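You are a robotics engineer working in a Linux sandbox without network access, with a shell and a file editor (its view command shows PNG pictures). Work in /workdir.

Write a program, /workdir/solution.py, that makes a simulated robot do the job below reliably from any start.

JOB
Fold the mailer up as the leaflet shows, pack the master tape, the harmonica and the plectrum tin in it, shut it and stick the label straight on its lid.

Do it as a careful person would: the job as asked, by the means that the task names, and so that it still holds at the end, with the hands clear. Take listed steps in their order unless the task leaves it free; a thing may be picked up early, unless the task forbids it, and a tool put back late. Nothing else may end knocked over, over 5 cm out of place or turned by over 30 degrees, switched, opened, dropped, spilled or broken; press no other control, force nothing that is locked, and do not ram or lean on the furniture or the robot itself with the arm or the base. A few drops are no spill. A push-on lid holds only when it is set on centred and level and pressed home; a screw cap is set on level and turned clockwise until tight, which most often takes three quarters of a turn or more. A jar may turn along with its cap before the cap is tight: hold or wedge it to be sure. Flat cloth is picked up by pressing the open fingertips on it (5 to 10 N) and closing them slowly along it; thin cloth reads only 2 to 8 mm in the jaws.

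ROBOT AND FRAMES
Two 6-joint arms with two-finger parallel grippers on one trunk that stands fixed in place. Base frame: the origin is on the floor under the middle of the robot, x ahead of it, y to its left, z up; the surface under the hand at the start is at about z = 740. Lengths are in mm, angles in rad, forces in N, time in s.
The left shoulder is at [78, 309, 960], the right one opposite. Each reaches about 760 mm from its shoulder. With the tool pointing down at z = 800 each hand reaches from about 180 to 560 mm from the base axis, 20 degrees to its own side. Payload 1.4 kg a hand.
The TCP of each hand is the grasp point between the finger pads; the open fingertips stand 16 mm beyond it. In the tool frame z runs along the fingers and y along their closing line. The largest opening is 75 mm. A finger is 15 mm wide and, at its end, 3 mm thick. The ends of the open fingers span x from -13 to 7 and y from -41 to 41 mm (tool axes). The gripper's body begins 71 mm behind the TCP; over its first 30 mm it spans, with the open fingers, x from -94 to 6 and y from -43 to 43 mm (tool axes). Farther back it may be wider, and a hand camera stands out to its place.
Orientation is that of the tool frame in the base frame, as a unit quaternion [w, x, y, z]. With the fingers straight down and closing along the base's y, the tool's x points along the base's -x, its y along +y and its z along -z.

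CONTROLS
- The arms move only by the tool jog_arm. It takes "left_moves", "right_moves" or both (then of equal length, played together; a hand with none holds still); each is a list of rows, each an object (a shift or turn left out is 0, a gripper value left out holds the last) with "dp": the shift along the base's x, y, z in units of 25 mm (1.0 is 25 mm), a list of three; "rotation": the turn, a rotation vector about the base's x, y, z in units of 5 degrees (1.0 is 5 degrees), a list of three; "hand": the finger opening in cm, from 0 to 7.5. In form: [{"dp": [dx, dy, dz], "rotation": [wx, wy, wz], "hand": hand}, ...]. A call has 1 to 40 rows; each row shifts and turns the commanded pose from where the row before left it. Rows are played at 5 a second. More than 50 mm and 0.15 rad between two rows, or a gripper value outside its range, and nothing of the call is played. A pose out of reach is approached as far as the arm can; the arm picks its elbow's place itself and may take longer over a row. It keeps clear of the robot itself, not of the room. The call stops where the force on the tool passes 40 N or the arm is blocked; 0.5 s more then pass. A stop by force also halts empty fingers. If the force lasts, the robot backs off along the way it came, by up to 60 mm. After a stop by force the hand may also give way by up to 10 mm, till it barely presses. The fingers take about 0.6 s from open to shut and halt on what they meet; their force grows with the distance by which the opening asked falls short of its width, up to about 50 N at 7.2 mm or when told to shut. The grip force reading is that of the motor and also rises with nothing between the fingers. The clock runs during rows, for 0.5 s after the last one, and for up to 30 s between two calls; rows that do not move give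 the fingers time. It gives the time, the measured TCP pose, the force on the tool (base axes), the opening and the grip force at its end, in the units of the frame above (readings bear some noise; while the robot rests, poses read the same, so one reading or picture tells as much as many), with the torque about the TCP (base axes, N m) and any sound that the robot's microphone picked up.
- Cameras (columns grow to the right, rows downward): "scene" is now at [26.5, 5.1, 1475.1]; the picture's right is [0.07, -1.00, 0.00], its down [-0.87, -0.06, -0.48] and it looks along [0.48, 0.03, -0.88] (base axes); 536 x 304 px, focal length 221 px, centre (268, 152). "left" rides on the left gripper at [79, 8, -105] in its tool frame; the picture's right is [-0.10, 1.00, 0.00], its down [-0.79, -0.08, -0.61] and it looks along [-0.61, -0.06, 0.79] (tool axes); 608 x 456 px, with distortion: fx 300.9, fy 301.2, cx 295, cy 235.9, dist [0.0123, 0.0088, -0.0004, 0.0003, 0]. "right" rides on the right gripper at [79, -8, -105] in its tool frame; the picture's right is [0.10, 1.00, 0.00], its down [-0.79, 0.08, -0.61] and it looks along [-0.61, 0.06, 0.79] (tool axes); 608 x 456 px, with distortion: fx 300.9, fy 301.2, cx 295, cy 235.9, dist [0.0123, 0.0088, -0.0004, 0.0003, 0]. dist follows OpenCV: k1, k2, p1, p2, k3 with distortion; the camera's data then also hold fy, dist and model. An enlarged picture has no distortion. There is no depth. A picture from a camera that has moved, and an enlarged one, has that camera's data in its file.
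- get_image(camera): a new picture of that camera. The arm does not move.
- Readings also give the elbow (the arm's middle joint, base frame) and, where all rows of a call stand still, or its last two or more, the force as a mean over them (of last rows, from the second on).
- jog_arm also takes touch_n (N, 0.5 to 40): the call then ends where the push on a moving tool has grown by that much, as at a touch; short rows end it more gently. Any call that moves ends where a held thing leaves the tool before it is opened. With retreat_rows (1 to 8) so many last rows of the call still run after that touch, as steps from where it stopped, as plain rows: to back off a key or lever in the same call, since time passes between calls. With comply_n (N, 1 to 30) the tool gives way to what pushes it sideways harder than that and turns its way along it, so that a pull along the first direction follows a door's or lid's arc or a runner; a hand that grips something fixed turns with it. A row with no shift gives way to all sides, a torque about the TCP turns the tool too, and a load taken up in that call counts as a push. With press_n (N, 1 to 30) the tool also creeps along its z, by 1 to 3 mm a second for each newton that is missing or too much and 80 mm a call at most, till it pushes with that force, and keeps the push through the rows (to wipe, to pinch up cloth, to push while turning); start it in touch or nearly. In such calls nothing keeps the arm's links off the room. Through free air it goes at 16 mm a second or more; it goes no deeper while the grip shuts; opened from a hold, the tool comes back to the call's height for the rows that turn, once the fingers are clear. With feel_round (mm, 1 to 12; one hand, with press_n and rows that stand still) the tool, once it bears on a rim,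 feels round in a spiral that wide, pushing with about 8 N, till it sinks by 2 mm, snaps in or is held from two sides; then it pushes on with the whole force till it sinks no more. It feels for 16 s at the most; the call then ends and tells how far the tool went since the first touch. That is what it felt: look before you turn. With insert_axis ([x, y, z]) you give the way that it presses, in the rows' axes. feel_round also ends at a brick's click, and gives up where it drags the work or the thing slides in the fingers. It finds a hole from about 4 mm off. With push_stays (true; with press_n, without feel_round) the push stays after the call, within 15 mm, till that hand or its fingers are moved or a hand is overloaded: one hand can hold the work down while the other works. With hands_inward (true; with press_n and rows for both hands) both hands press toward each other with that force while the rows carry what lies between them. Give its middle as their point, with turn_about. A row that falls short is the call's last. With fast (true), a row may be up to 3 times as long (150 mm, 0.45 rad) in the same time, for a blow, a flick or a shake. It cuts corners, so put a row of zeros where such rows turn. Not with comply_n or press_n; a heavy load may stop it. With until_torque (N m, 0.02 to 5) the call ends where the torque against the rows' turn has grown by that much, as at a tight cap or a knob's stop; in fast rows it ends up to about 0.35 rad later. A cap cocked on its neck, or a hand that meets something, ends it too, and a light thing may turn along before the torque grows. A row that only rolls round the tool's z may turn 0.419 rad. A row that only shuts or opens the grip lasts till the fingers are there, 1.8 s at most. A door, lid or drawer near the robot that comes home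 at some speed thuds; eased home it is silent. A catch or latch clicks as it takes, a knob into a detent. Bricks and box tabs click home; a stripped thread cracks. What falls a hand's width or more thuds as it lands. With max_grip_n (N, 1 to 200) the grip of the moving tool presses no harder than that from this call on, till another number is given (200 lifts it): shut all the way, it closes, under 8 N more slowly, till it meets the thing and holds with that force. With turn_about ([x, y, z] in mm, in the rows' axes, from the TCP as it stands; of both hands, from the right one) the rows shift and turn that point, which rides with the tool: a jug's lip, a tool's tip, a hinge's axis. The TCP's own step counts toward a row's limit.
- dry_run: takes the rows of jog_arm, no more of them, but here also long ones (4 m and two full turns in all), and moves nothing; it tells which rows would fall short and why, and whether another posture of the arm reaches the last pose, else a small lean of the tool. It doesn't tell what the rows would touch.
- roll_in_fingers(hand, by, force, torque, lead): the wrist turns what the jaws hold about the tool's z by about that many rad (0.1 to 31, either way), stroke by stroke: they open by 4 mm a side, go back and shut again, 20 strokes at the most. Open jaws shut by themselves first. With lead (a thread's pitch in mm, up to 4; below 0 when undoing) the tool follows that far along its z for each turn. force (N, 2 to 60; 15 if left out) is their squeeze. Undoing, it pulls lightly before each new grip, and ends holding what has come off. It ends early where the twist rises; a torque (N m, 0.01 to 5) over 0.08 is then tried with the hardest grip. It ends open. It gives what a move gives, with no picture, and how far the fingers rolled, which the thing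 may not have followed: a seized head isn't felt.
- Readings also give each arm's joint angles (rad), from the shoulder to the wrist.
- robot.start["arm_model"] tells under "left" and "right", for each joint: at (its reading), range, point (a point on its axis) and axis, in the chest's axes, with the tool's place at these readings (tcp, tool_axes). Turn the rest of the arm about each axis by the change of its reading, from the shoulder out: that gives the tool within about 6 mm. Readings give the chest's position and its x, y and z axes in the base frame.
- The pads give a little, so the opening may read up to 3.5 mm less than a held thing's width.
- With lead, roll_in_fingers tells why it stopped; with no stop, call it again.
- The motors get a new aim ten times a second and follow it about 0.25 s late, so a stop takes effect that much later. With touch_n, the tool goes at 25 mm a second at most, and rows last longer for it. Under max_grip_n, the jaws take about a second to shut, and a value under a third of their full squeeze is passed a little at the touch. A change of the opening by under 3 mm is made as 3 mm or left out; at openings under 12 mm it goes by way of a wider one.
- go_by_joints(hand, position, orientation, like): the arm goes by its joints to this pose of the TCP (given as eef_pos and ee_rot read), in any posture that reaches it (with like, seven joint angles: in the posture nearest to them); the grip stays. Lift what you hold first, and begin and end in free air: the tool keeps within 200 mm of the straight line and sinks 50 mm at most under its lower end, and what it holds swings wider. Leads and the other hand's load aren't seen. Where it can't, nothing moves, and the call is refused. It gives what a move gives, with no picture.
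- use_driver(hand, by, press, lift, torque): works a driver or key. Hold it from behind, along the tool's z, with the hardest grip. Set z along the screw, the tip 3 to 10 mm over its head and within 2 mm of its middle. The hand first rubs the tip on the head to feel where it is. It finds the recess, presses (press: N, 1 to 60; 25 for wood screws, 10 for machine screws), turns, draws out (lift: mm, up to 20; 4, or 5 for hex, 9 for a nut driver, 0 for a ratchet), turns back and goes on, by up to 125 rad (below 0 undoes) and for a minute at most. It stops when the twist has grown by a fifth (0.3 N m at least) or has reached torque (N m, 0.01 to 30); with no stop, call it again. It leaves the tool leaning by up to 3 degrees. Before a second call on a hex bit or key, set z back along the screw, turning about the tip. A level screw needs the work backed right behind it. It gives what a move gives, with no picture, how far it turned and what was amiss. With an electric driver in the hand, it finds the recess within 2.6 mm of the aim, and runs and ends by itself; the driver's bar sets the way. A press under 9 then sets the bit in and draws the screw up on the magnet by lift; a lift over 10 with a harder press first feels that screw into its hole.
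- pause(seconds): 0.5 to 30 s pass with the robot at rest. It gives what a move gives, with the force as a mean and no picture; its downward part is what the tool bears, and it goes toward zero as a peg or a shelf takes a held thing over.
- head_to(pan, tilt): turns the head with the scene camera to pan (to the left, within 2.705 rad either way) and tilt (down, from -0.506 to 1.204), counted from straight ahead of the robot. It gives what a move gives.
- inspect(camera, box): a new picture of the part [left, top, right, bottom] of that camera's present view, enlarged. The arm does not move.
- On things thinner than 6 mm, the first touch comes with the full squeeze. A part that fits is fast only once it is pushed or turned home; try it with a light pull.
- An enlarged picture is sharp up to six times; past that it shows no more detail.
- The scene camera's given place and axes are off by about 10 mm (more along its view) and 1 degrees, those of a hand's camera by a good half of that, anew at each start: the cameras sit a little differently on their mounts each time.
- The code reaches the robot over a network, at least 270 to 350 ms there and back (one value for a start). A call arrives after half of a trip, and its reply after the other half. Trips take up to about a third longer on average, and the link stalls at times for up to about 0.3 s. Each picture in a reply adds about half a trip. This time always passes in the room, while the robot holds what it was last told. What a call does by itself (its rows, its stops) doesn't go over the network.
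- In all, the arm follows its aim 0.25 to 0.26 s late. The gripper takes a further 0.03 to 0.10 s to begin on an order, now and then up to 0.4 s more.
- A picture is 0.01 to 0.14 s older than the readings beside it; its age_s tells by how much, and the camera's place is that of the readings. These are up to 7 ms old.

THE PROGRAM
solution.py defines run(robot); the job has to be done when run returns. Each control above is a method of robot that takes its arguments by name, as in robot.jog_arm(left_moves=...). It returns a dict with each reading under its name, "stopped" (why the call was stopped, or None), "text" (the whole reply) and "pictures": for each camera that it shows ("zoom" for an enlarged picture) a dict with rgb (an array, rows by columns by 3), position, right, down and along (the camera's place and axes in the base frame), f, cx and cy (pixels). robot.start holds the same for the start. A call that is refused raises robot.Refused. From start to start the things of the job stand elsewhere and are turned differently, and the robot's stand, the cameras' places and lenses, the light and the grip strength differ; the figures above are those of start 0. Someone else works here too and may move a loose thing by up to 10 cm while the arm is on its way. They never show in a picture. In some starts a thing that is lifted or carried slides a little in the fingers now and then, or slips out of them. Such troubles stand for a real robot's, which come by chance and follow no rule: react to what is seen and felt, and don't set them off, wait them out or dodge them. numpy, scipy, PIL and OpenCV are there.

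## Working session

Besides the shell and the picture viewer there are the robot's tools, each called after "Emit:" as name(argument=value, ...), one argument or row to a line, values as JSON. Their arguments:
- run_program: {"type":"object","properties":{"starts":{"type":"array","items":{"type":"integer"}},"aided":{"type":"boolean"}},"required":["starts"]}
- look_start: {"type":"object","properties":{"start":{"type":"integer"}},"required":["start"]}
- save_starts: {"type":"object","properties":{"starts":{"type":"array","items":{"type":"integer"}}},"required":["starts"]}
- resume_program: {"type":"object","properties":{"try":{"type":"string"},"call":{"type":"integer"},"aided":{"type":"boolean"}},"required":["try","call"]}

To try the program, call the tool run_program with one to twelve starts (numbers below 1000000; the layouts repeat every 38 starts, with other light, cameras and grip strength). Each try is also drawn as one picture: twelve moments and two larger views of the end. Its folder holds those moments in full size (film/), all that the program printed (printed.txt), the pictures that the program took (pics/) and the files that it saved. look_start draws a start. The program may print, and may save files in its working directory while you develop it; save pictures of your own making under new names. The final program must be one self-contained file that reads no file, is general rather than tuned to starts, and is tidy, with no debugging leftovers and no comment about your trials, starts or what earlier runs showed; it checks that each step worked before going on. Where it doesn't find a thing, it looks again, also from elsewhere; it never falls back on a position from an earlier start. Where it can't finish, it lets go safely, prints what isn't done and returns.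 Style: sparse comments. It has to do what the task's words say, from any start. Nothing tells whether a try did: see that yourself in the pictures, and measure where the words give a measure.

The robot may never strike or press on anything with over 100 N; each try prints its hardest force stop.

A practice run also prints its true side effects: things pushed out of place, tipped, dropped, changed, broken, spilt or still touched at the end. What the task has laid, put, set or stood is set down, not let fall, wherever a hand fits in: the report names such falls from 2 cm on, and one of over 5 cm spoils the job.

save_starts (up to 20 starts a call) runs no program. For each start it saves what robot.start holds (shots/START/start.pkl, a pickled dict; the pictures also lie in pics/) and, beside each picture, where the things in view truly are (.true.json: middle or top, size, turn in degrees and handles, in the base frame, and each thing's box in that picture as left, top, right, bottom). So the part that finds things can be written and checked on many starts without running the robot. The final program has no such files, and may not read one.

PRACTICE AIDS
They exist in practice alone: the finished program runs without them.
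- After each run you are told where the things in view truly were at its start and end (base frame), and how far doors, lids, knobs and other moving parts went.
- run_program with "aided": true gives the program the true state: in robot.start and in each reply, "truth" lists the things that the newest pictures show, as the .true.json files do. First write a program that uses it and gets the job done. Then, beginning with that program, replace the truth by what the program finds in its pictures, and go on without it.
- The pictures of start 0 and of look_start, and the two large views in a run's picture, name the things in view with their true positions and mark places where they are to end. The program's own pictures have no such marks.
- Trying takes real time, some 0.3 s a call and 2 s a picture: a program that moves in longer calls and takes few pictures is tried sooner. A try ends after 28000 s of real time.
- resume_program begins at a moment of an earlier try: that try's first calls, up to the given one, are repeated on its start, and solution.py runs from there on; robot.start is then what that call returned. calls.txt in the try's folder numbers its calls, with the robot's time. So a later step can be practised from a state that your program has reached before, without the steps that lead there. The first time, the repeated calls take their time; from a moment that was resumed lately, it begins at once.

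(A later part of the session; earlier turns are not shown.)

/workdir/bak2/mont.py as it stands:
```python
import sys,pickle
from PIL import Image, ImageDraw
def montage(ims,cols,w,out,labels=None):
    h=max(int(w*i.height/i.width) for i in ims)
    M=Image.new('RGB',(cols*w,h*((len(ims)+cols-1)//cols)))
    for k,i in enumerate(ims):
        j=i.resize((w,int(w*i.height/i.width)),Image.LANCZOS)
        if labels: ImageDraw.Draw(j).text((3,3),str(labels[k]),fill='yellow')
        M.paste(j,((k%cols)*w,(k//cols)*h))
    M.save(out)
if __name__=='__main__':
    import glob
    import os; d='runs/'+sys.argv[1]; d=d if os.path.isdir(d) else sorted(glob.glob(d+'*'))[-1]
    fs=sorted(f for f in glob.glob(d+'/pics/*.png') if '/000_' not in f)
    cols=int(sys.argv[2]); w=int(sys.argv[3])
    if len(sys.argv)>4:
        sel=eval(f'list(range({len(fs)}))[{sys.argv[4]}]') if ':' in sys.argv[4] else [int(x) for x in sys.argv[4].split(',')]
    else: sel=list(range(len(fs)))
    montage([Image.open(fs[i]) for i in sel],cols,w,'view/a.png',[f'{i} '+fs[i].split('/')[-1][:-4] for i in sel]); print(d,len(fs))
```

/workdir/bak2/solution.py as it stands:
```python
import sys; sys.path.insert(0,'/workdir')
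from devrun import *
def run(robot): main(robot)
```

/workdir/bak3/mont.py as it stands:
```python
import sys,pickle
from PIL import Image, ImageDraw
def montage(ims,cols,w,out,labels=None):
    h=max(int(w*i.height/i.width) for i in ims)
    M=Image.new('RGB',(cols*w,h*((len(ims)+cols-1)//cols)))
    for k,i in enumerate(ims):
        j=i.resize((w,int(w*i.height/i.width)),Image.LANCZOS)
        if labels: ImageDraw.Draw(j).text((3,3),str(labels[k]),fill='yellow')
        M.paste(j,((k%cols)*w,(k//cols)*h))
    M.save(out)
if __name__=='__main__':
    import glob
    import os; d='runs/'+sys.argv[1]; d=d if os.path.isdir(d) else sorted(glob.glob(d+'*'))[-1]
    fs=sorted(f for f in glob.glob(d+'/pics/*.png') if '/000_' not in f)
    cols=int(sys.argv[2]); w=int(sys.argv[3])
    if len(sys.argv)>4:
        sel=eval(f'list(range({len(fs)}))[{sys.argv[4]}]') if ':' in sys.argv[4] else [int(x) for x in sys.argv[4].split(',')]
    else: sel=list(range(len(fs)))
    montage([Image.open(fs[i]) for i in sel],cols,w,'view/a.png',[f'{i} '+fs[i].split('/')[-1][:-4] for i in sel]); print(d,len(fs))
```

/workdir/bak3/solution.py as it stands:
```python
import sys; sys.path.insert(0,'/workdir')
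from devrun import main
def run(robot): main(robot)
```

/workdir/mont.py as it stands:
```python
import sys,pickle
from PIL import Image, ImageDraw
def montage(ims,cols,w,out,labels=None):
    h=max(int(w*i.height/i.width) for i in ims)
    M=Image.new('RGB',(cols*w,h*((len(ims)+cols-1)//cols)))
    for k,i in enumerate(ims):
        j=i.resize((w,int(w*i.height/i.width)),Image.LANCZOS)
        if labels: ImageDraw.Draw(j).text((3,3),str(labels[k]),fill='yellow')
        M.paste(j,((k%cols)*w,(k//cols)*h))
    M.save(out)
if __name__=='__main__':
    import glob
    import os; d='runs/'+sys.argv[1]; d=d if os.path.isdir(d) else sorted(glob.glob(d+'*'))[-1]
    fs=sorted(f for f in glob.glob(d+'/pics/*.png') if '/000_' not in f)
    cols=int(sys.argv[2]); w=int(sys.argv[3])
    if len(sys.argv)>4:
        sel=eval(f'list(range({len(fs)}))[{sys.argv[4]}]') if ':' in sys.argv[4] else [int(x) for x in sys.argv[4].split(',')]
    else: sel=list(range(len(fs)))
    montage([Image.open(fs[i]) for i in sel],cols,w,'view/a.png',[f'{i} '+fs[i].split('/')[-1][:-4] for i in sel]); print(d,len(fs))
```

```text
truly, at the end (base frame, mm): mailer middle [415.0, -71.0, 741.0], turned -92.0 degrees; label middle [417.0, -94.0, 812.0], turned -93.0 degrees; mailer right wall top middle [412.0, -151.0, 813.0], turned to 81.4 degrees (shut 90.0, open 0.0); mailer right front ear middle [381.0, -150.0, 776.0], turned to 90.0 degrees (shut 90.0, open 0.0); mailer right outer wall middle [412.0, -154.0, 777.0], turned to 89.7 degrees (shut 90.0, open 0.0); mailer right inner wall middle [412.0, -147.0, 779.0], turned to 97.9 degrees (shut 90.0, open 0.0); mailer right lid wing middle [414.0, -140.0, 784.0], turned to 97.3 degrees (shut 90.0, open 0.0); label feeder middle [477.0, 259.0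, 777.0], turned -97.0 degrees; mailer front wall middle [359.0, -69.0, 777.0], turned to 89.4 degrees (shut 90.0, open 0.0); mailer lid middle [416.0, -71.0, 810.0], turned to 91.5 degrees (shut 90.0, open 0.0); mailer tuck flap middle [362.0, -69.0, 776.0], turned to 88.2 degrees (shut 90.0, open 0.0); mailer back wall middle [471.0, -73.0, 777.0], turned to 90.9 degrees (shut 90.0, open 0.0); purple post tray middle [445.0, -458.0, 746.0], turned 108.0 degrees; mailer left wall top middle [419.0, 9.0, 813.0], turned to 82.4 degrees (shut 90.0, open 0.0); mailer left front ear middle [387.0, 10.0, 776.0], turned to 89.5 degrees (shut 90.0, open 0.0); mailer left lid wing middle [420.0, -4.0, 784.0], turned to 100.0 degrees (shut 90.0, open 0.0)
truly, parts that move: mailer left lid wing turns from 90 (shut) to 0 (open) degrees: 0 at the start, -5.3 to 172 on the way, 100 at the end; mailer tuck flap turns from 90 (shut) to 0 (open) degrees: -0 at the start, -1.3 to 114.4 on the way, 88.2 at the end; mailer left back ear turns from 90 (shut) to 0 (open) degrees: 0 at the start, -14.3 to 155.8 on the way, 89.5 at the end; mailer lid turns from 90 (shut) to 0 (open) degrees: -0 at the start, -7.4 to 91.5 on the way, 91.5 at the end; mailer left inner wall turns from 90 (shut) to 0 (open) degrees: 0 at the start, 0 to 109.9 on the way, 97 at the end; mailer left wall top turns from 90 (shut) to 0 (open) degrees: 0 at the start, 0 to 98 on the way, 82.4 at the end; mailer front wall turns from 90 (shut) to 0 (open) degrees: 0 at the start, 0 to 138.1 on the way, 89.4 at the end; mailer right front ear turns from 90 (shut) to 0 (open) degrees: -0 at the start, -6.2 to 165 on the way, 90 at the end
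The mailer is folded, packed, shut and labelled.
```

```bash
cd /workdir; cat seq.py; ls runs/089_start147/film runs/089_start147/pics | head -30; ls runs/089_start147/pics | wc -l; grep -v -E "s (jog_arm|inspect|get_image|go_by_joints|head_to)$" runs/089_start14[07]/calls.txt runs/089_start139/calls.txt | head -20; python3 - <<'EOF'
import glob,cv2,numpy as np,os
ims=[]
for s in range(138,150):
    fs=sorted(glob.glob(f'/workdir/runs/089_start{s}/pics/*zoom*.png'))
    im=cv2.imread(fs[-1]); im=cv2.resize(im,(380,int(380*im.shape[0]/im.shape[1])))
    o=np.zeros((330,380,3),np.uint8); o[:min(330,im.shape[0])]=im[:330]; cv2.putText(o,f'{s} {os.path.basename(fs[-1])}',(5,18),0,.6,(0,255,255),2); ims.append(o)
cv2.imwrite('/workdir/view/a.png',np.vstack([np.hstack(ims[i:i+4]) for i in (0,4,8)]))
EOF
```

```text
import sys,glob,os
from mont import *
d='runs/'+sys.argv[1]; a,b=int(sys.argv[2]),int(sys.argv[3])
L=[l.split() for l in open(d+'/calls.txt')]; L=[l for l in L if l and l[0].isdigit()]
fs=sorted(f for f in glob.glob(d+'/pics/*.png') if '/000_' not in f)
pc=[l for l in L if l[3] in('inspect','get_image')]
assert len(pc)==len(fs),(len(pc),len(fs))
print(' '.join(f"{l[0]}:{l[3][0]}{float(l[1])-float(k[1]):.1f}" for k,l in zip(L,L[1:]) if a<=int(l[0])<=b))
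sel=[(l,f) for l,f in zip(pc,fs) if a<=int(l[0])<=b and (len(sys.argv)<6 or any(k in f for k in sys.argv[5].split(',')))]
cols=int(sys.argv[4]) if len(sys.argv)>4 else 4
montage([Image.open(f) for _,f in sel],cols,1400//cols,'view/a.png',[f'call {l[0]} t={l[1]} '+f.split('/')[-1][:-4] for l,f in sel])
runs/089_start147/film:
00_0s.png
01_28s.png
02_67s.png
03_106s.png
04_159s.png
05_229s.png
06_374s.png
07_526s.png
08_687s.png
09_809s.png
10_946s.png
11_1092s.png

runs/089_start147/pics:
000_left.json
000_left.png
000_right.json
000_right.png
000_scene.json
000_scene.png
003_scene.json
003_scene.png
004_zoom.json
004_zoom.png
005_zoom.json
005_zoom.png
007_scene.json
007_scene.png
009_scene.json
292
```

View /workdir/view/a.png

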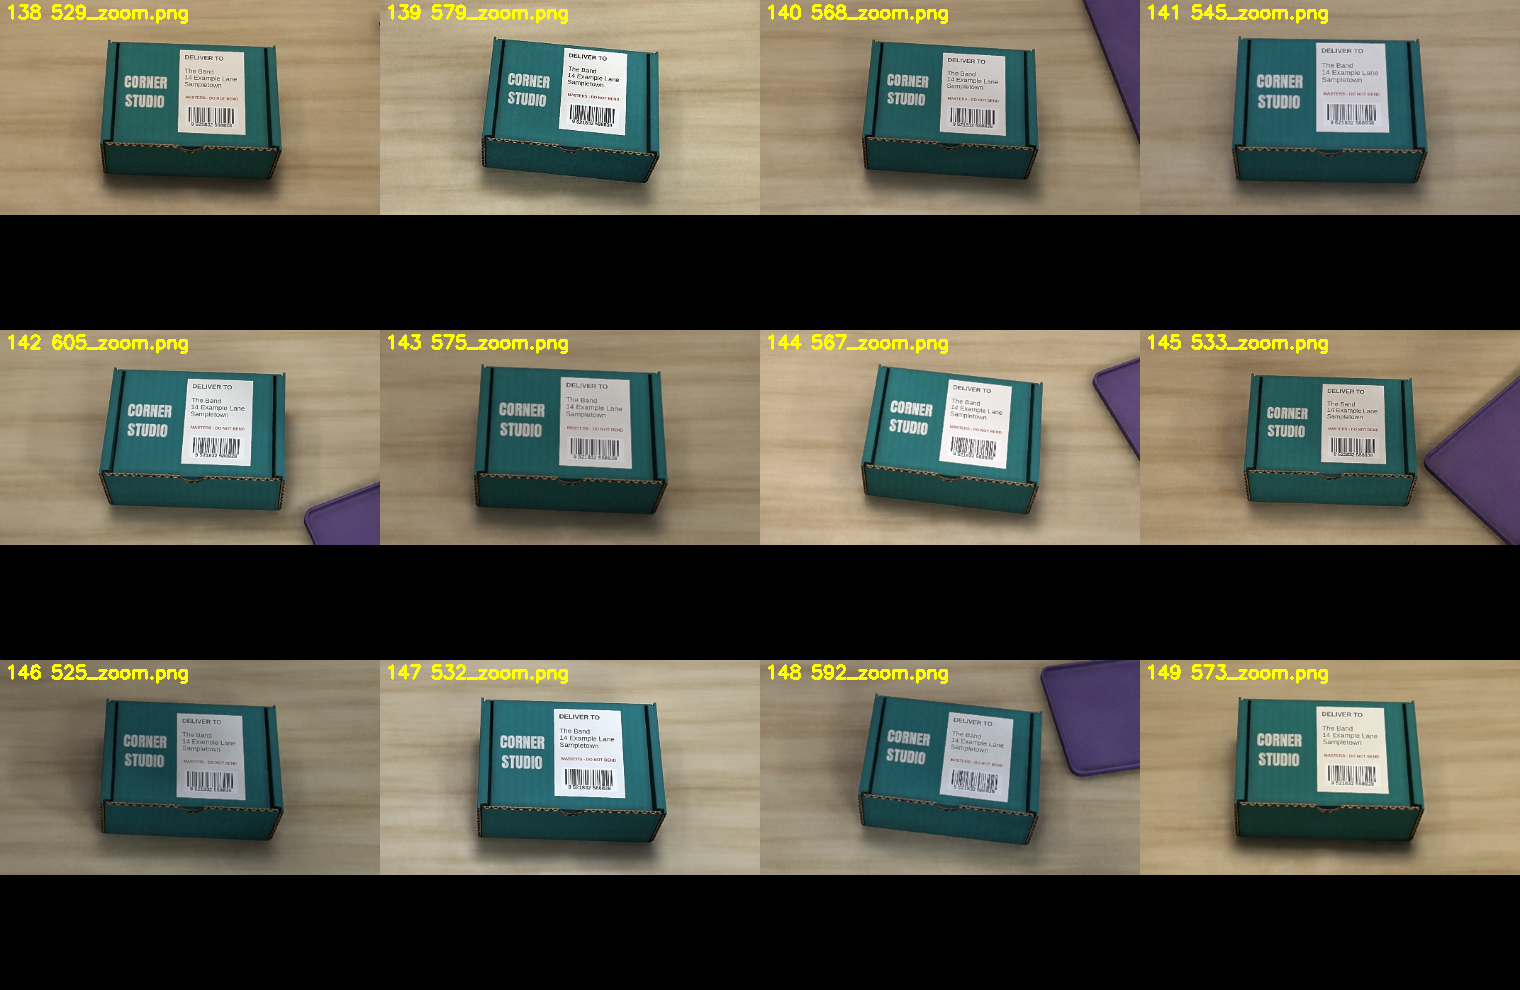

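```bash
cd /workdir && python3 - <<'EOF'
import glob,cv2,numpy as np,os
ims=[]
for s in range(138,150):
    fs=sorted(glob.glob(f'/workdir/runs/089_start{s}/pics/*zoom*.png'))
    for f in fs[::-1]:
        im=cv2.imread(f); h=cv2.cvtColor(im,cv2.COLOR_BGR2HSV)
        green=((h[...,0]>45)&(h[...,0]<72)&(h[...,1]>130)&(h[...,2]>45)).sum()
        if green>150: break
    k=min(380/im.shape[1],300/im.shape[0]); im=cv2.resize(im,None,fx=k,fy=k); im=(255*(im/255.)**.7).astype(np.uint8)
    o=np.zeros((300,380,3),np.uint8); o[:im.shape[0],:im.shape[1]]=im[:300,:380]; cv2.putText(o,f'{s} {os.path.basename(f)}',(5,18),0,.6,(0,255,255),2); ims.append(o)
cv2.imwrite('/workdir/view/a.png',np.vstack([np.hstack(ims[i:i+4]) for i in (0,4,8)]))
EOF
cat runs/089_start147/printed.txt; head -5 runs/089_start147/calls.txt; grep -i -E "stop|force" runs/089_start147/calls.txt | head; ls runs/089_start147
```

```text
The mailer is folded, packed, shut and labelled.
1 2.8 s jog_arm
2 4.4 s head_to
3 4.9 s get_image
4 5.8 s inspect
5 6.4 s inspect
calls.txt
film
film.png
pics
printed.txt
solution.py
```

View /workdir/view/a.png

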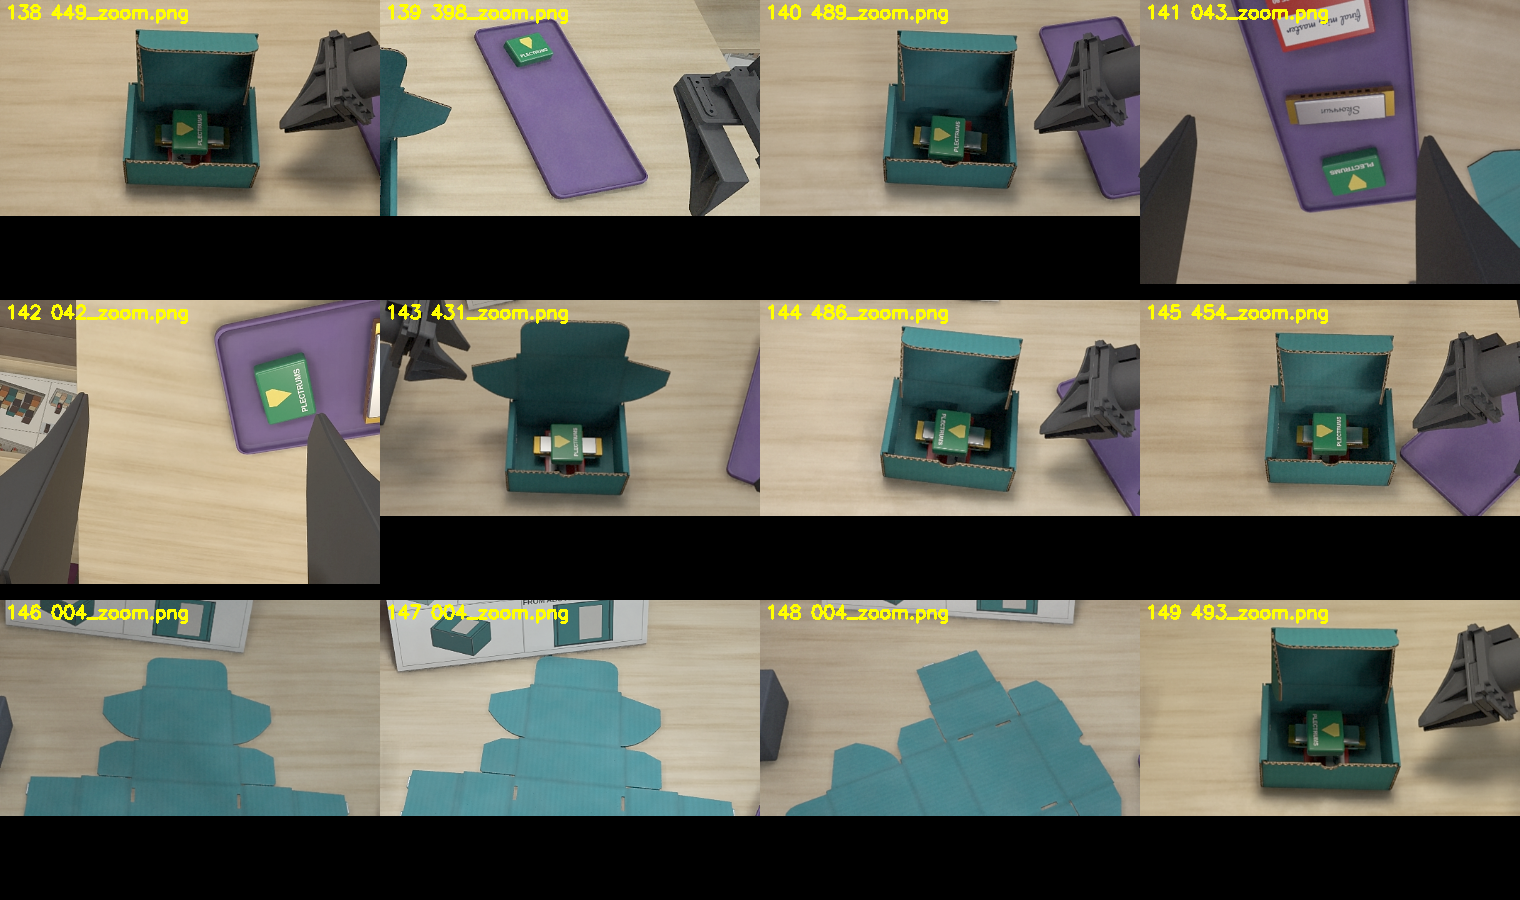

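```bash
cd /workdir && cat > inside.py <<'EOF'
import glob,cv2,numpy as np,os,sys
ims=[]
for d in sys.argv[1:]:
    fs=sorted(glob.glob(f'/workdir/runs/{d}/pics/*zoom*.png')); n=lambda f:int(os.path.basename(f)[:3])
    f=min(fs,key=lambda f:abs(n(f)-(n(fs[-1])-82))); im=cv2.imread(f)
    im=cv2.resize(im,(456,258)); im=(255*(im/255.)**.7).astype(np.uint8); cv2.putText(im,f'{d} {os.path.basename(f)}',(5,18),0,.6,(0,0,255),2); ims.append(im)
ims+=[0*ims[0]]*(-len(ims)%3)
cv2.imwrite('/workdir/view/a.png',np.vstack([np.hstack(ims[i:i+3]) for i in range(0,len(ims),3)]))
EOF
python3 inside.py 089_start{139,141,142,146,147,148}; cat pack.py | sed -n 1,134p
```

```text
from lid import *

CORNER = np.array([6, 0, 16.])
LYING = TABLE + 12


def grasp_of(thing):
    """The hand in the frame of a thing that it holds across its width."""
    lean = 15 if thing is HARMONICA else 35
    return tip_pose((0, 0, 1.5 - thing.size[2] / 2), ry(-np.radians(lean)) @ tool_axes(DOWN, (-1, 0, 0)), CORNER)


def round_tray(rig, m):
    return np.vstack([m.cloud(), obstacles(rig, 'tray')])


def facing(rig, tree, thing, T):
    """The room for taking a thing, and its frame, end for end if that suits the hand better."""
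    def room(T):
        G = T @ grasp_of(thing)
        return min(ROOM, *(room_at(tree, rig.right, P, thing.size[1] + 20) for P in (G, backed(G, 75), raised(G, 45))))
    return max(((room(F), F) for F in (T, T @ level(0, 0, 180, 0))), key=lambda o: o[0] + (o[1][:2, 0] @ unit(T[:2, 3] - (60, -300))))


def pull_tray(rig, m, grasp, goal):
    R, start = rig.right, rig.tray
    go(rig, m, R, backed(start @ grasp, 50), 22)
    rig.move({R: [backed(start @ grasp, 15), start @ grasp]}, push={R: [0 * UP, DOWN]}, speed=9, rest=1)
    rig.grip(R, 0, 3)
    check_pinch(R, 'rim of the tray')
    if rig.tray_home is None:
        rig.tray_home = start
    rig.move({R: goal @ grasp}, speed=10, spin=3, rest=2)
    note_tray(rig, goal)
    rig.grip(R, 18, 2)
    rig.move({R: backed(goal @ grasp, 50)}, push={R: 0 * UP}, speed=15)


def plan_tray(rig, m, goals, things=()):
    """To which of the (cost, pose) goals the tray should go for these things on it to be in reach, and how to hold it on the way."""
    start = rig.tray

    def work(rig, m, grasp, goal):
        outline = apply(goal, filled(corners(TRAY)))
        if len(goals) > 1:
            rig.note(min(on_table(rig, goal[:3, 3]) - 50, outline[:, 0].min() - 160, rig.tree.query(outline)[0].min()))
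        for thing, T in things:
            rig.note(facing(rig, rig.tree, thing, goal @ inv(start) @ T)[0])
        pull_tray(rig, m, grasp, goal)
    grasps = [(lean / 8, tip_pose((0, 147.5 * end, -2.5), rz(turn) @ ry(-np.radians(lean)) @ tool_axes(DOWN, (-1, 0, 0)), CORNER))
              for end, turn, lean in product((-1, 1), (0, np.pi), (0, 25))]
    options = [(a + b, (grasp, goal)) for (a, grasp), (b, goal) in product(grasps, goals)]
    return choose(rig, m, work, options, round_tray(rig, m))


def tray_shifts(rig, xs, ys, best=(0, 0)):
    return [(np.hypot(x - best[0], y - best[1]) / 15, pose((x, y, 0)) @ rig.tray) for x, y in product(xs, ys)]


def within_reach(rig, m, thing, T):
    """The thing's frame for taking it; the tray is pulled first if the hand has no room where it lies."""
    room, T = facing(rig, cKDTree(round_tray(rig, m)), thing, T)
    log('reach', thing.name, room)
    if room < 12 and np.all(np.abs(apply(inv(rig.tray), T[:3, 3])[:2]) < (70, 150)):
        (grasp, goal), better = plan_tray(rig, m, tray_shifts(rig, range(-180, 121, 20), range(-90, 121, 30)), [(thing, T)])
        log('tray', (goal - rig.tray)[:2, 3], better)
        if better > room + 3:
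            T = goal @ inv(rig.tray) @ T
            pull_tray(rig, m, grasp, goal)
            return facing(rig, cKDTree(round_tray(rig, m)), thing, T)[1]
    return T


def pick(rig, m, thing, T):
    R, grasp = rig.right, grasp_of(thing)
    for _ in range(4):
        T = within_reach(rig, m, thing, T)
        go(rig, m, R, backed(T @ grasp, 75), 75, rest=1)
        seen, found = spot(masked(rig.look('right'), m), thing, LYING, T[:3, 3], 130, expected=True)
        seen = seen @ level(0, 0, 180 * (seen[:3, 0] @ T[:3, 0] < 0), 0)
        shift, T = gap(seen, T), seen
        log('item', np.array(shift), rig.truth.get(thing.name, {}).get('centre'))
        if not found:
            raise Failed('the %s is no longer where it was' % thing.name)
        if shift[0] < 18 and shift[1] < 12:
            break
    rig.move({R: [backed(T @ grasp, 45), backed(T @ grasp, 25)]}, grip={R: min(75, thing.size[1] + 26)}, speed=15)
    rig.move({R: T @ grasp}, speed=8, rest=1)
    rig.grip(R, 0, 6, max_grip_n=25)
    check_grip(R, thing)
    R.load, R.source = apply(inv(grasp), filled(corners(thing))), R.aim
    rig.move({R: [raised(T @ grasp, z) for z in (12, 45)]}, speed=12, rest=1)
    log('grip', R.opening)
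    check_grip(R, thing)


def check_grip(a, thing):
    if a.opening < 10:
        raise Failed('the %s is not in the hand' % thing.name)


def put_in(rig, m, thing):
    """Lower the thing into the middle of the mailer until it rests on what is there."""
    R, height = rig.right, sum(t.size[2] for t in m.contents)
    place = level(0, 3, 90, 3 + height + thing.size[2] / 2)
    if thing is HARMONICA:
        place = level(0, 4, 180, 6 + height + thing.size[2] / 2) @ pose((0, 0, 0), rot((1, 0, 0), -15))

    def at(z, y=0):
        return m.T @ pose((0, y, z)) @ place @ grasp_of(thing)
    above = 88 - height
    go(rig, m, R, at(above + 10, -25), rest=1)
    check_grip(R, thing)
    confirm(rig, m)
    rig.move({R: [at(above), at(25)]}, speed=12, rest=1)
    for z in range(0, -height - 15, -4):
        rig.move({R: at(z)}, speed=6, rest=1)
        log('down', z, R.at[2, 3] - R.aim[2, 3], R.opening, [rig.truth.get(thing.name, {}).get(k) for k in ('centre', 'yaw', 'tilt', 'foot_top_z')])
        if R.at[2, 3] - R.aim[2, 3] > 4:
            break
    check_grip(R, thing)
    R.load = R.load[:0]
    rig.move({R: at(z + 3)}, grip={R: R.opening + 10}, rest=3, max_grip_n=200)
    rig.move({R: [at(20), at(above), at(above + 10, -25)]}, speed=14)


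def shows_inside(rig, m, thing):
    """How well the thing matches what the head sees in the mailer."""
    view = rig.zoom(apply(m.T, block((-85, 85), (-58, 58), (0, 72))))
    height = sum(t.size[2] for t in m.contents) + thing.size[2] / 2
    packed = thing._replace(inside=dict(thing.inside, teal=-.5), ring=thing.inside if thing is HARMONICA else {})
    _, match = search(view, packed, TABLE + height, m.T[:3, 3], 45)
    log('inside', thing.name, (inv(m.T) @ _)[:3, 3], yaw_of(inv(m.T) @ _), match)
    return match
```

View /workdir/view/a.png

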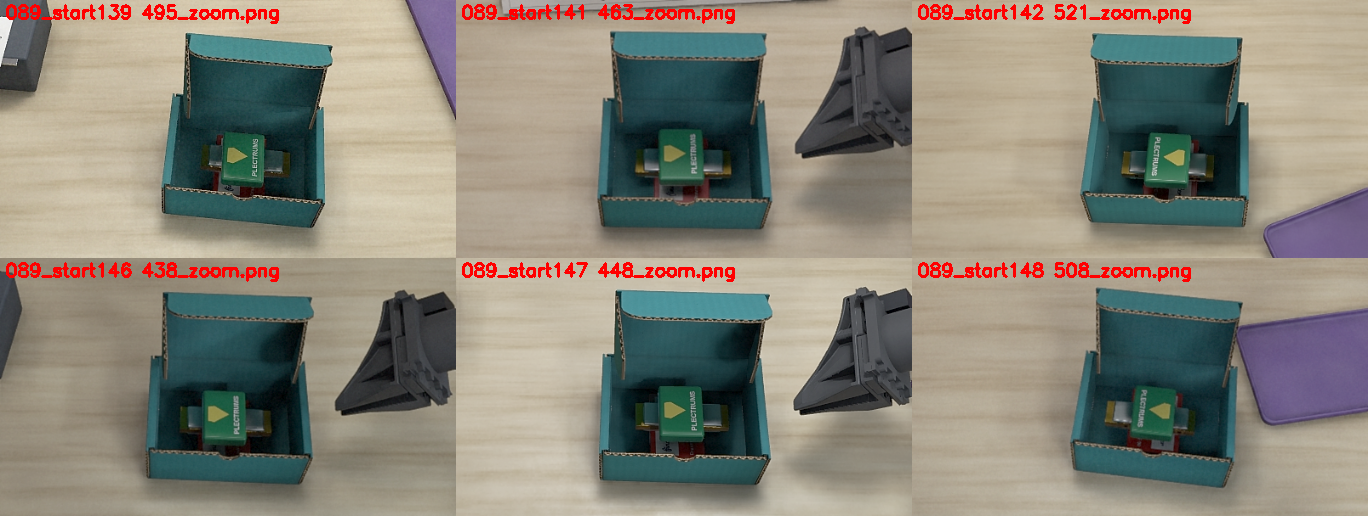

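```bash
cd /workdir && python3 - <<'EOF'
for s in (146,147,139,140):
    L=[l.split() for l in open(f'/workdir/runs/089_start{s}/calls.txt')]
    print(s,''.join({'jog_arm':'j','inspect':'i','get_image':'g','go_by_joints':'B','head_to':'h'}[l[3]]+(f'[{l[0]}]' if int(l[0])%50==0 else '') for l in L if l[0].isdigit()))
EOF
python3 seq.py 089_start140 325 420 5 zoom | cut -c1-900
```

```text
146 jhgiihghgihgiijigjgjgjgjgjgjgjgjgjiijgjgjgjgjgjgjg[50]jgjgjijjiggjjjjjjiggjjiggjjjjjjiggjjiggjjjjjjiggjj[100]iggjjjjjjjjjjjjjjjjiggjiggjjjjjiggjjiggjjjjjjjjjjj[150]jjjjiggjjiggjjjjjjjiggjiggjjjjjjjjjjjjjjjjjjjjjjjj[200]jjjjjjjjjjjjjjijjjjjjjjjjjjjjjjjjjjjjjjjjjjjjjjjjj[250]jiggjiiijgjjjjjiggjjjjjjigijiiijgjjjjjjiggjjjjjjji[300]gijiiijgjjjjjiggjjjjjjjigijjiggjiggjjjjjjjjjjjjjjj[350]jjjjjjjiggiggjiggjjjjjjjjjjjjiggiggjiggjjjjjjjjjjj[400]jjjjjjjjjjjjjjjjjjjBjBjiggijijgjjjjigjjijijjjjjjjj[450]jjjjjjjjjjjjjjjjjiggi
147 jhgiihghgihgiijgjgjgjgjgjgjgjgjgjiijgjgjgjgjgjgjgj[50]gjgjijjiggjjjjjjiggjjiggjjjjjjiggjjiggjjjjjjjjjjjj[100]jjjjiggjiggjjjjjiggjjiggjjjjjjjjjjjjjjjiggjjiggjjj[150]jjjjiggjiggjjjjjjjjjjjjjjjjjjjjjjjjjjjjjjjjjjjjjjj[200]ijjjjjjjjjjjjjjjjjjjjjjjjjjjjjjBjjjjjjjBjiggjiiijj[250]jjjjjgjjjjjjiggjjjjjjjigijiiijgjjjjjiggjjjjjjjigij[300]iiijgjjjjjiggjjjjjjjigijijjjjjjjijjjjiggjiggjjjjjj[350]jjjjjjjjjjjjjjjjjjiggiggjiggjjjjjjjjjjjjiggiggjigg[400]jjjjjjjjjjjjjjjjjjjjjjjjjjjjiggijijgjjjjigjjijijjj[450]jjjjjjjBjjjjjjjjjjjjjjBjjiggi
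139 jhgiihghgihgiijigjgjgjgjgjgjgjgjgjiijgjgjgjgjgjgjg[50]jgjgjijjiggjjjjjjiggjjiggjjjjjjiggjjiggjjjjjjiggjj[100]iggjjjjjjiggjjiggjjjjjjjjjjjjjjjjiggjiggjjjjjiggjj[150]iggjjjjjjjjjjjjjjjiggjjiggjjjjjjjiggjiggjjjjjjjjjj[200]jjjjjjjjjjjjjjjjjjjjjjjjjjjjijjjjjjjjjjjjjjjjjjjjj[250]jjjjjjjjjjjjjjjiggjiiijjjjjjjgjjjjjiggjjjjjjigijii[300]ijgjjjjBjjjjjjBjjiggjiiijgjjjjjiggjjjjjjjigijiiijj[350]jjjjjgjjjjjiggjjjjjigijijjjjjjjijjjjiggjiggjjjjjjj[400]jjjjjjjjjjjjjjjiggiggjiggjjjjjjjjjjjjiggiggjiggjjj[450]jjjjjjjjjjjjjjjjjjjjjjjjjiggijijgjjjjigjjijijjjjjj[500]jjjjjjjjjjjjjjjjjjjiggi
140 jhgiihghgihgiijgjgjgjgjgjgjgjgjgjiijgjgjgjgjgjgjgj[50]gjgjijjiggjjjjjjiggjjiggjjjjjjiggjjiggjjjjjjiggjji[100]ggjjjjjjjjjjjjjjjjiggjiggjjjjjiggjjiggjjjjjjjjjjjj[150]jjjiggjjiggjjjjjjjiggjiggjjjjjjjjjjjjjjjjjjjjjjjjj[200]jjjjjjjjjjjjjjBjjjjijjjjjjjjjjjjjjjjjjjjjjjjjjjjjj[250]jjjjjBjiggjiiijgjjjjjiggjjjjjjjigijiiijgjjjjjiggjj[300]jjjjjigijiiijjjjjjjgjjjjjiggjjjjjjjigijijjjjjjjijj[350]jjjjjijjjjjjjjjjiggjijjjjiggjiggjjjjjjjjjjjjjjjjjj[400]jjjjjjjiggiggjiggjjjjjjjjjjjjiggiggjiggjjjjjjjjjjj[450]jjjjjjjjjjjjjjjiggijijgjjjjigjjijijjjjjjjjjjjjjjjj[500]jjjjjjjjjiggi
325:j9.0 326:i0.3 327:g0.4 328:g0.5 329:j3.4 330:j2.0 331:j1.2 332:j1.2 333:j1.6 334:j2.2 335:j6.8 336:i0.3 337:g0.5 338:i1.0 339:j1.5 340:i0.3 341:j4.3 342:j2.2 343:j1.8 344:j1.9 345:j1.5 346:j1.7 347:j4.2 348:i0.3 349:j4.4 350:j2.2 351:j1.8 352:j1.9 353:j1.6 354:j1.6 355:j4.2 356:i0.3 357:j4.4 358:j2.2 359:j1.9 360:j1.8 361:j1.6 362:j1.7 363:j1.6 364:j1.6 365:j1.2 366:j3.7 367:i0.3 368:g0.4 369:g0.5 370:j4.4 371:i0.3 372:j1.5 373:j3.3 374:j1.2 375:j1.2 376:i0.3 377:g0.5 378:g0.5 379:j4.1 380:i0.4 381:g0.4 382:g0.5 383:j3.8 384:j2.0 385:j3.1 386:j2.0 387:j1.4 388:j1.5 389:j1.4 390:j1.3 391:j1.4 392:j1.4 393:j1.6 394:j1.2 395:j1.6 396:j1.6 397:j4.0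 398:j2.7 399:j3.2 400:j1.8 401:j8.9 402:j1.0 403:j3.3 404:j1.4 405:j1.9 406:j2.9 407:j4.1 408:i0.3 409:g0.5 410:g0.5 411:i2.5 412:g0.5 413:g0.4 414:j3.0 415:i0.3 416:g0.4 417:g0.5 418:j3.3 419:j1.9 420:j1.4
```

View /workdir/view/a.png

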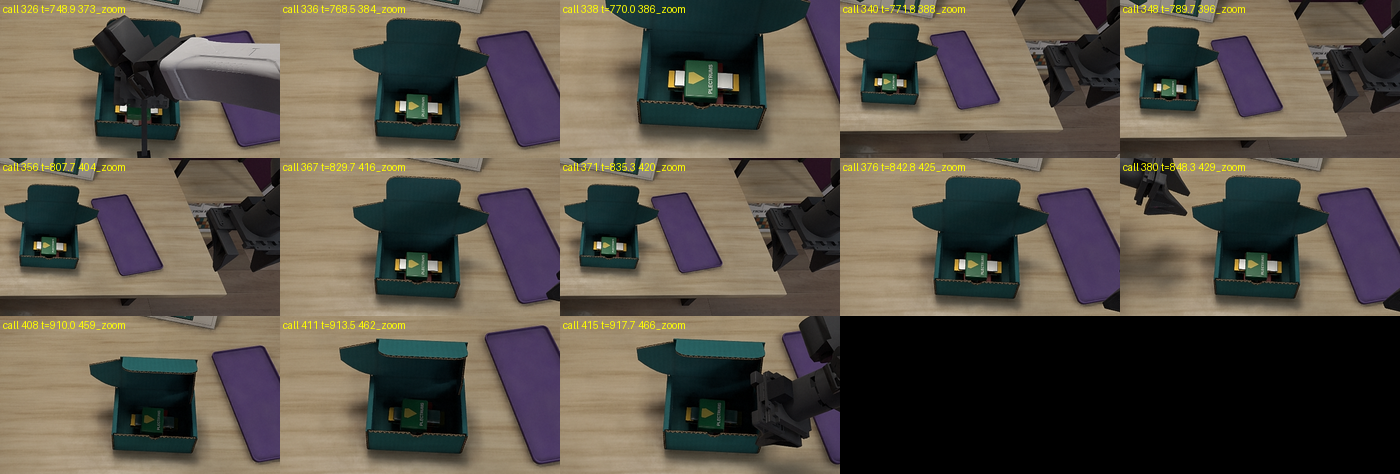

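```bash
cd /workdir && python3 seq.py 089_start139 297 330 5 | cut -c1-500
```

```text
297:i1.1 298:j1.5 299:i0.3 300:i0.7 301:i0.6 302:j4.7 303:g0.3 304:j2.6 305:j1.9 306:j3.7 307:j2.3 308:g1.1 309:j1.0 310:j2.3 311:j1.6 312:j1.6 313:j2.5 314:j1.6 315:g1.1 316:j1.2 317:j5.8 318:i0.4 319:g0.6 320:g0.6 321:j4.5 322:i0.4 323:i0.6 324:i0.6 325:j4.8 326:g0.4 327:j2.1 328:j1.9 329:j3.8 330:j2.0
```

View /workdir/view/a.png

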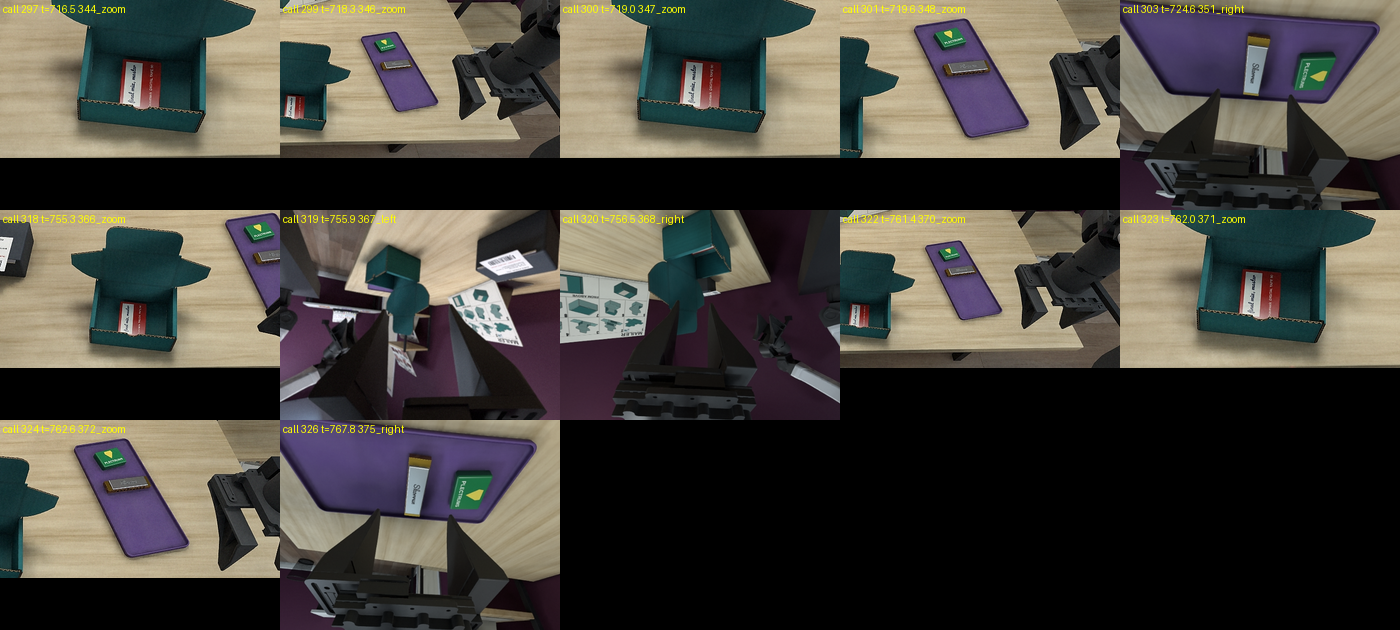

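```bash
cd /workdir && cmp solution.py bak8/final.py && echo same; df -h /workdir | tail -1
```

```text
same
/dev/vda        252G   24G   59G  29% /
```

Emit:
run_program(
  starts=[150,151,164,165,166,167,168,169,170,171,172,173],
)

```text
start 150: the program ran to its end; ended at 1132 s after 497 calls; force stops 0; side effects: none; picture: runs/090_start150/film.png
truly, at the start (base frame, mm): mailer middle [457.0, 12.0, 741.0], turned -61.0 degrees; master tape middle [354.0, -331.0, 752.0], turned -85.0 degrees; mailer inside top [460.0, 14.0, 743.0], turned -61.0 degrees; harmonica middle [450.0, -328.0, 753.0], turned -92.0 degrees; plectrum tin middle [537.0, -325.0, 752.0], turned -82.0 degrees; label middle [539.0, 443.0, 815.0], turned -115.0 degrees; purple post tray middle [442.0, -328.0, 746.0], turned -88.0 degrees; mailer left front ear middle [327.0, 60.0, 741.0], turned to -0.0 degrees (shut 90.0, open 0.0); mailer right front ear middle [428.0, -124.0, 741.0], turned to -0.0 degrees (shut 90.0, open 0.0); mailer front wall middle [377.0, -32.0, 741.0], turned to 0.0 degrees (shut 90.0, open 0.0); mailer left outer wall middle [399.0, 116.0, 741.0], turned to -0.0 degrees (shut 90.0, open 0.0); mailer left wall top middle [381.0, 150.0, 741.0], turned to 0.0 degrees (shut 90.0, open 0.0); mailer left inner wall middle [362.0, 184.0, 741.0], turned to 0.0 degrees (shut 90.0, open 0.0); mailer right inner wall middle [552.0, -160.0, 741.0], turned to 0.0 degrees (shut 90.0, open 0.0); mailer right wall top middle [533.0, -126.0, 741.0], turned to 0.0 degrees (shut 90.0, open 0.0); mailer right outer wall middle [514.0, -92.0, 741.0], turned to -0.0 degrees (shut 90.0, open 0.0)
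truly, at the end (base frame, mm): mailer middle [409.0, -73.0, 741.0], turned -91.0 degrees; label middle [411.0, -90.0, 812.0], turned -91.0 degrees; mailer right wall top middle [407.0, -153.0, 813.0], turned to 79.4 degrees (shut 90.0, open 0.0); mailer right front ear middle [375.0, -152.0, 776.0], turned to 89.7 degrees (shut 90.0, open 0.0); mailer right outer wall middle [407.0, -157.0, 777.0], turned to 89.7 degrees (shut 90.0, open 0.0); mailer right inner wall middle [407.0, -149.0, 779.0], turned to 99.9 degrees (shut 90.0, open 0.0); mailer right lid wing middle [409.0, -142.0, 784.0], turned to 96.2 degrees (shut 90.0, open 0.0); mailer front wall middle [352.0, -72.0, 777.0], turned to 89.3 degrees (shut 90.0, open 0.0); purple post tray middle [442.0, -339.0, 746.0], turned -86.0 degrees; mailer lid middle [409.0, -73.0, 810.0], turned to 91.4 degrees (shut 90.0, open 0.0); mailer tuck flap middle [355.0, -72.0, 776.0], turned to 88.2 degrees (shut 90.0, open 0.0); mailer back wall middle [464.0, -74.0, 777.0], turned to 91.0 degrees (shut 90.0, open 0.0); mailer left wall top middle [410.0, 7.0, 813.0], turned to 82.6 degrees (shut 90.0, open 0.0); mailer left front ear middle [379.0, 8.0, 776.0], turned to 89.5 degrees (shut 90.0, open 0.0); mailer left lid wing middle [412.0, -4.0, 784.0], turned to 96.4 degrees (shut 90.0, open 0.0); mailer left outer wall middle [410.0, 10.0, 777.0], turned to 89.7 degrees (shut 90.0, open 0.0)
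truly, parts that move: mailer left front ear turns from 90 (shut) to 0 (open) degrees: -0 at the start, -1 to 164.7 on the way, 89.5 at the end; mailer right front ear turns from 90 (shut) to 0 (open) degrees: -0 at the start, -1 to 160.6 on the way, 89.7 at the end; mailer front wall turns from 90 (shut) to 0 (open) degrees: 0 at the start, 0 to 134.9 on the way, 89.3 at the end; mailer left outer wall turns from 90 (shut) to 0 (open) degrees: -0 at the start, -0 to 89.9 on the way, 89.7 at the end; mailer left wall top turns from 90 (shut) to 0 (open) degrees: 0 at the start, -0.2 to 96.3 on the way, 82.6 at the end; mailer left inner wall turns from 90 (shut) to 0 (open) degrees: 0 at the start, 0 to 108.2 on the way, 96.8 at the end; mailer right inner wall turns from 90 (shut) to 0 (open) degrees: 0 at the start, 0 to 111.5 on the way, 99.9 at the end; mailer right wall top turns from 90 (shut) to 0 (open) degrees: 0 at the start, -0.2 to 80.1 on the way, 79.4 at the end
The mailer is folded, packed, shut and labelled.

start 151: the program ran to its end; ended at 1017 s after 469 calls; force stops 0; side effects: none; picture: runs/090_start151/film.png
truly, at the start (base frame, mm): mailer middle [458.0, -91.0, 741.0], turned -89.0 degrees; master tape middle [409.0, -450.0, 752.0], turned -88.0 degrees; mailer inside top [462.0, -91.0, 743.0], turned -89.0 degrees; harmonica middle [505.0, -451.0, 753.0], turned -95.0 degrees; plectrum tin middle [592.0, -452.0, 752.0], turned -85.0 degrees; label middle [519.0, 290.0, 815.0], turned -112.0 degrees; label feeder middle [554.0, 276.0, 777.0], turned -112.0 degrees; purple post tray middle [497.0, -451.0, 746.0], turned -91.0 degrees; mailer left inner wall middle [453.0, 105.0, 741.0], turned to 0.0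 degrees (shut 90.0, open 0.0); mailer left wall top middle [454.0, 67.0, 741.0], turned to 0.0 degrees (shut 90.0, open 0.0); mailer left front ear middle [365.0, 12.0, 741.0], turned to -0.0 degrees (shut 90.0, open 0.0); mailer left outer wall middle [455.0, 28.0, 741.0], turned to -0.0 degrees (shut 90.0, open 0.0); mailer right inner wall middle [463.0, -287.0, 741.0], turned to 0.0 degrees (shut 90.0, open 0.0)
truly, at the end (base frame, mm): mailer middle [413.0, -61.0, 741.0], turned -93.0 degrees; label middle [414.0, -83.0, 812.0], turned -94.0 degrees; mailer right wall top middle [409.0, -141.0, 813.0], turned to 79.7 degrees (shut 90.0, open 0.0); mailer right front ear middle [377.0, -139.0, 776.0], turned to 89.5 degrees (shut 90.0, open 0.0); mailer right outer wall middle [409.0, -145.0, 777.0], turned to 89.7 degrees (shut 90.0, open 0.0); mailer right inner wall middle [409.0, -138.0, 779.0], turned to 99.6 degrees (shut 90.0, open 0.0); mailer right lid wing middle [411.0, -129.0, 784.0], turned to 99.7 degrees (shut 90.0, open 0.0); mailer lid middle [414.0, -61.0, 810.0], turned to 91.4 degrees (shut 90.0, open 0.0); mailer front wall middle [357.0, -58.0, 777.0], turned to 89.4 degrees (shut 90.0, open 0.0); mailer tuck flap middle [360.0, -58.0, 776.0], turned to 88.2 degrees (shut 90.0, open 0.0); mailer left wall top middle [418.0, 19.0, 813.0], turned to 82.8 degrees (shut 90.0, open 0.0); mailer left front ear middle [386.0, 20.0, 776.0], turned to 89.5 degrees (shut 90.0, open 0.0); mailer left outer wall middle [418.0, 22.0, 777.0], turned to 89.7 degrees (shut 90.0, open 0.0); label feeder middle [554.0, 276.0, 777.0], turned -112.0 degrees; mailer left inner wall middle [418.0, 15.0, 778.0], turned to 96.6 degrees (shut 90.0, open 0.0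); mailer left lid wing middle [419.0, 8.0, 784.0], turned to 94.7 degrees (shut 90.0, open 0.0)
truly, parts that move: mailer left inner wall turns from 90 (shut) to 0 (open) degrees: 0 at the start, 0 to 109.6 on the way, 96.6 at the end; mailer left wall top turns from 90 (shut) to 0 (open) degrees: 0 at the start, 0 to 95.4 on the way, 82.8 at the end; mailer left front ear turns from 90 (shut) to 0 (open) degrees: -0 at the start, -5.1 to 164.8 on the way, 89.5 at the end; mailer left outer wall turns from 90 (shut) to 0 (open) degrees: -0 at the start, -0.1 to 89.9 on the way, 89.7 at the end; mailer right inner wall turns from 90 (shut) to 0 (open) degrees: 0 at the start, -0.1 to 111.2 on the way, 99.6 at the end; mailer right front ear turns from 90 (shut) to 0 (open) degrees: -0 at the start, -5.1 to 160 on the way, 89.5 at the end; mailer right wall top turns from 90 (shut) to 0 (open) degrees: 0 at the start, 0 to 80.9 on the way, 79.7 at the end; mailer right outer wall turns from 90 (shut) to 0 (open) degrees: -0 at the start, -0 to 90.4 on the way, 89.7 at the end
The mailer is folded, packed, shut and labelled.

start 164: the program ran to its end; ended at 1093 s after 496 calls; force stops 0; side effects: none; picture: runs/090_start164/film.png
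truly, at the start (base frame, mm): mailer middle [462.0, 104.0, 741.0], turned -113.0 degrees; master tape middle [720.0, -288.0, 752.0], turned 102.0 degrees; mailer inside top [465.0, 102.0, 743.0], turned -113.0 degrees; harmonica middle [625.0, -304.0, 753.0], turned 95.0 degrees; plectrum tin middle [539.0, -318.0, 752.0], turned 105.0 degrees; label middle [593.0, 405.0, 815.0], turned -56.0 degrees; mailer front wall middle [377.0, 139.0, 741.0], turned to 0.0 degrees (shut 90.0, open 0.0); mailer right front ear middle [338.0, 42.0, 741.0], turned to -0.0 degrees (shut 90.0, open 0.0); mailer left front ear middle [418.0, 236.0, 741.0], turned to -0.0 degrees (shut 90.0, open 0.0); mailer right outer wall middle [416.0, -6.0, 741.0], turned to -0.0 degrees (shut 90.0, open 0.0); mailer right wall top middle [401.0, -42.0, 741.0], turned to 0.0 degrees (shut 90.0, open 0.0); mailer left outer wall middle [507.0, 214.0, 741.0], turned to -0.0 degrees (shut 90.0, open 0.0); mailer right inner wall middle [386.0, -77.0, 741.0], turned to 0.0 degrees (shut 90.0, open 0.0); mailer left wall top middle [522.0, 250.0, 741.0], turned to 0.0 degrees (shut 90.0, open 0.0); mailer back wall middle [547.0, 69.0, 741.0], turned to -0.0 degrees (shut 90.0, open 0.0); mailer right back ear middle [505.0, -28.0, 741.0], turned to 0.0 degrees (shut 90.0, open 0.0)
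truly, at the end (base frame, mm): mailer middle [407.0, -48.0, 741.0], turned -99.0 degrees; label middle [404.0, -71.0, 812.0], turned -99.0 degrees; mailer right wall top middle [395.0, -127.0, 813.0], turned to 79.5 degrees (shut 90.0, open 0.0); mailer right front ear middle [364.0, -122.0, 776.0], turned to 89.7 degrees (shut 90.0, open 0.0); mailer right outer wall middle [395.0, -130.0, 777.0], turned to 89.7 degrees (shut 90.0, open 0.0); mailer right inner wall middle [396.0, -123.0, 779.0], turned to 99.8 degrees (shut 90.0, open 0.0); mailer right lid wing middle [399.0, -116.0, 784.0], turned to 96.8 degrees (shut 90.0, open 0.0); mailer lid middle [408.0, -48.0, 810.0], turned to 91.4 degrees (shut 90.0, open 0.0); mailer left wall top middle [420.0, 31.0, 813.0], turned to 81.8 degrees (shut 90.0, open 0.0); mailer front wall middle [351.0, -39.0, 777.0], turned to 89.4 degrees (shut 90.0, open 0.0); mailer left front ear middle [388.0, 36.0, 776.0], turned to 89.5 degrees (shut 90.0, open 0.0); mailer tuck flap middle [354.0, -40.0, 776.0], turned to 88.2 degrees (shut 90.0, open 0.0); mailer left outer wall middle [420.0, 35.0, 777.0], turned to 89.7 degrees (shut 90.0, open 0.0); mailer left inner wall middle [419.0, 28.0, 779.0], turned to 97.5 degrees (shut 90.0, open 0.0); mailer left lid wing middle [420.0, 20.0, 784.0], turned to 97.7 degrees (shut 90.0, open 0.0); mailer back wall middle [463.0, -56.0, 777.0], turned to 91.0 degrees (shut 90.0, open 0.0)
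truly, parts that move: mailer front wall turns from 90 (shut) to 0 (open) degrees: 0 at the start, 0 to 140.3 on the way, 89.4 at the end; mailer right front ear turns from 90 (shut) to 0 (open) degrees: -0 at the start, -10.6 to 162.9 on the way, 89.7 at the end; mailer left front ear turns from 90 (shut) to 0 (open) degrees: -0 at the start, -10.6 to 162.1 on the way, 89.5 at the end; mailer right outer wall turns from 90 (shut) to 0 (open) degrees: -0 at the start, -0.5 to 90.4 on the way, 89.7 at the end; mailer right wall top turns from 90 (shut) to 0 (open) degrees: 0 at the start, 0 to 80.9 on the way, 79.5 at the end; mailer left outer wall turns from 90 (shut) to 0 (open) degrees: -0 at the start, -0 to 90 on the way, 89.7 at the end; mailer right inner wall turns from 90 (shut) to 0 (open) degrees: 0 at the start, 0 to 116.6 on the way, 99.8 at the end; mailer left wall top turns from 90 (shut) to 0 (open) degrees: 0 at the start, -0.2 to 97.2 on the way, 81.8 at the end
The mailer is folded, packed, shut and labelled.

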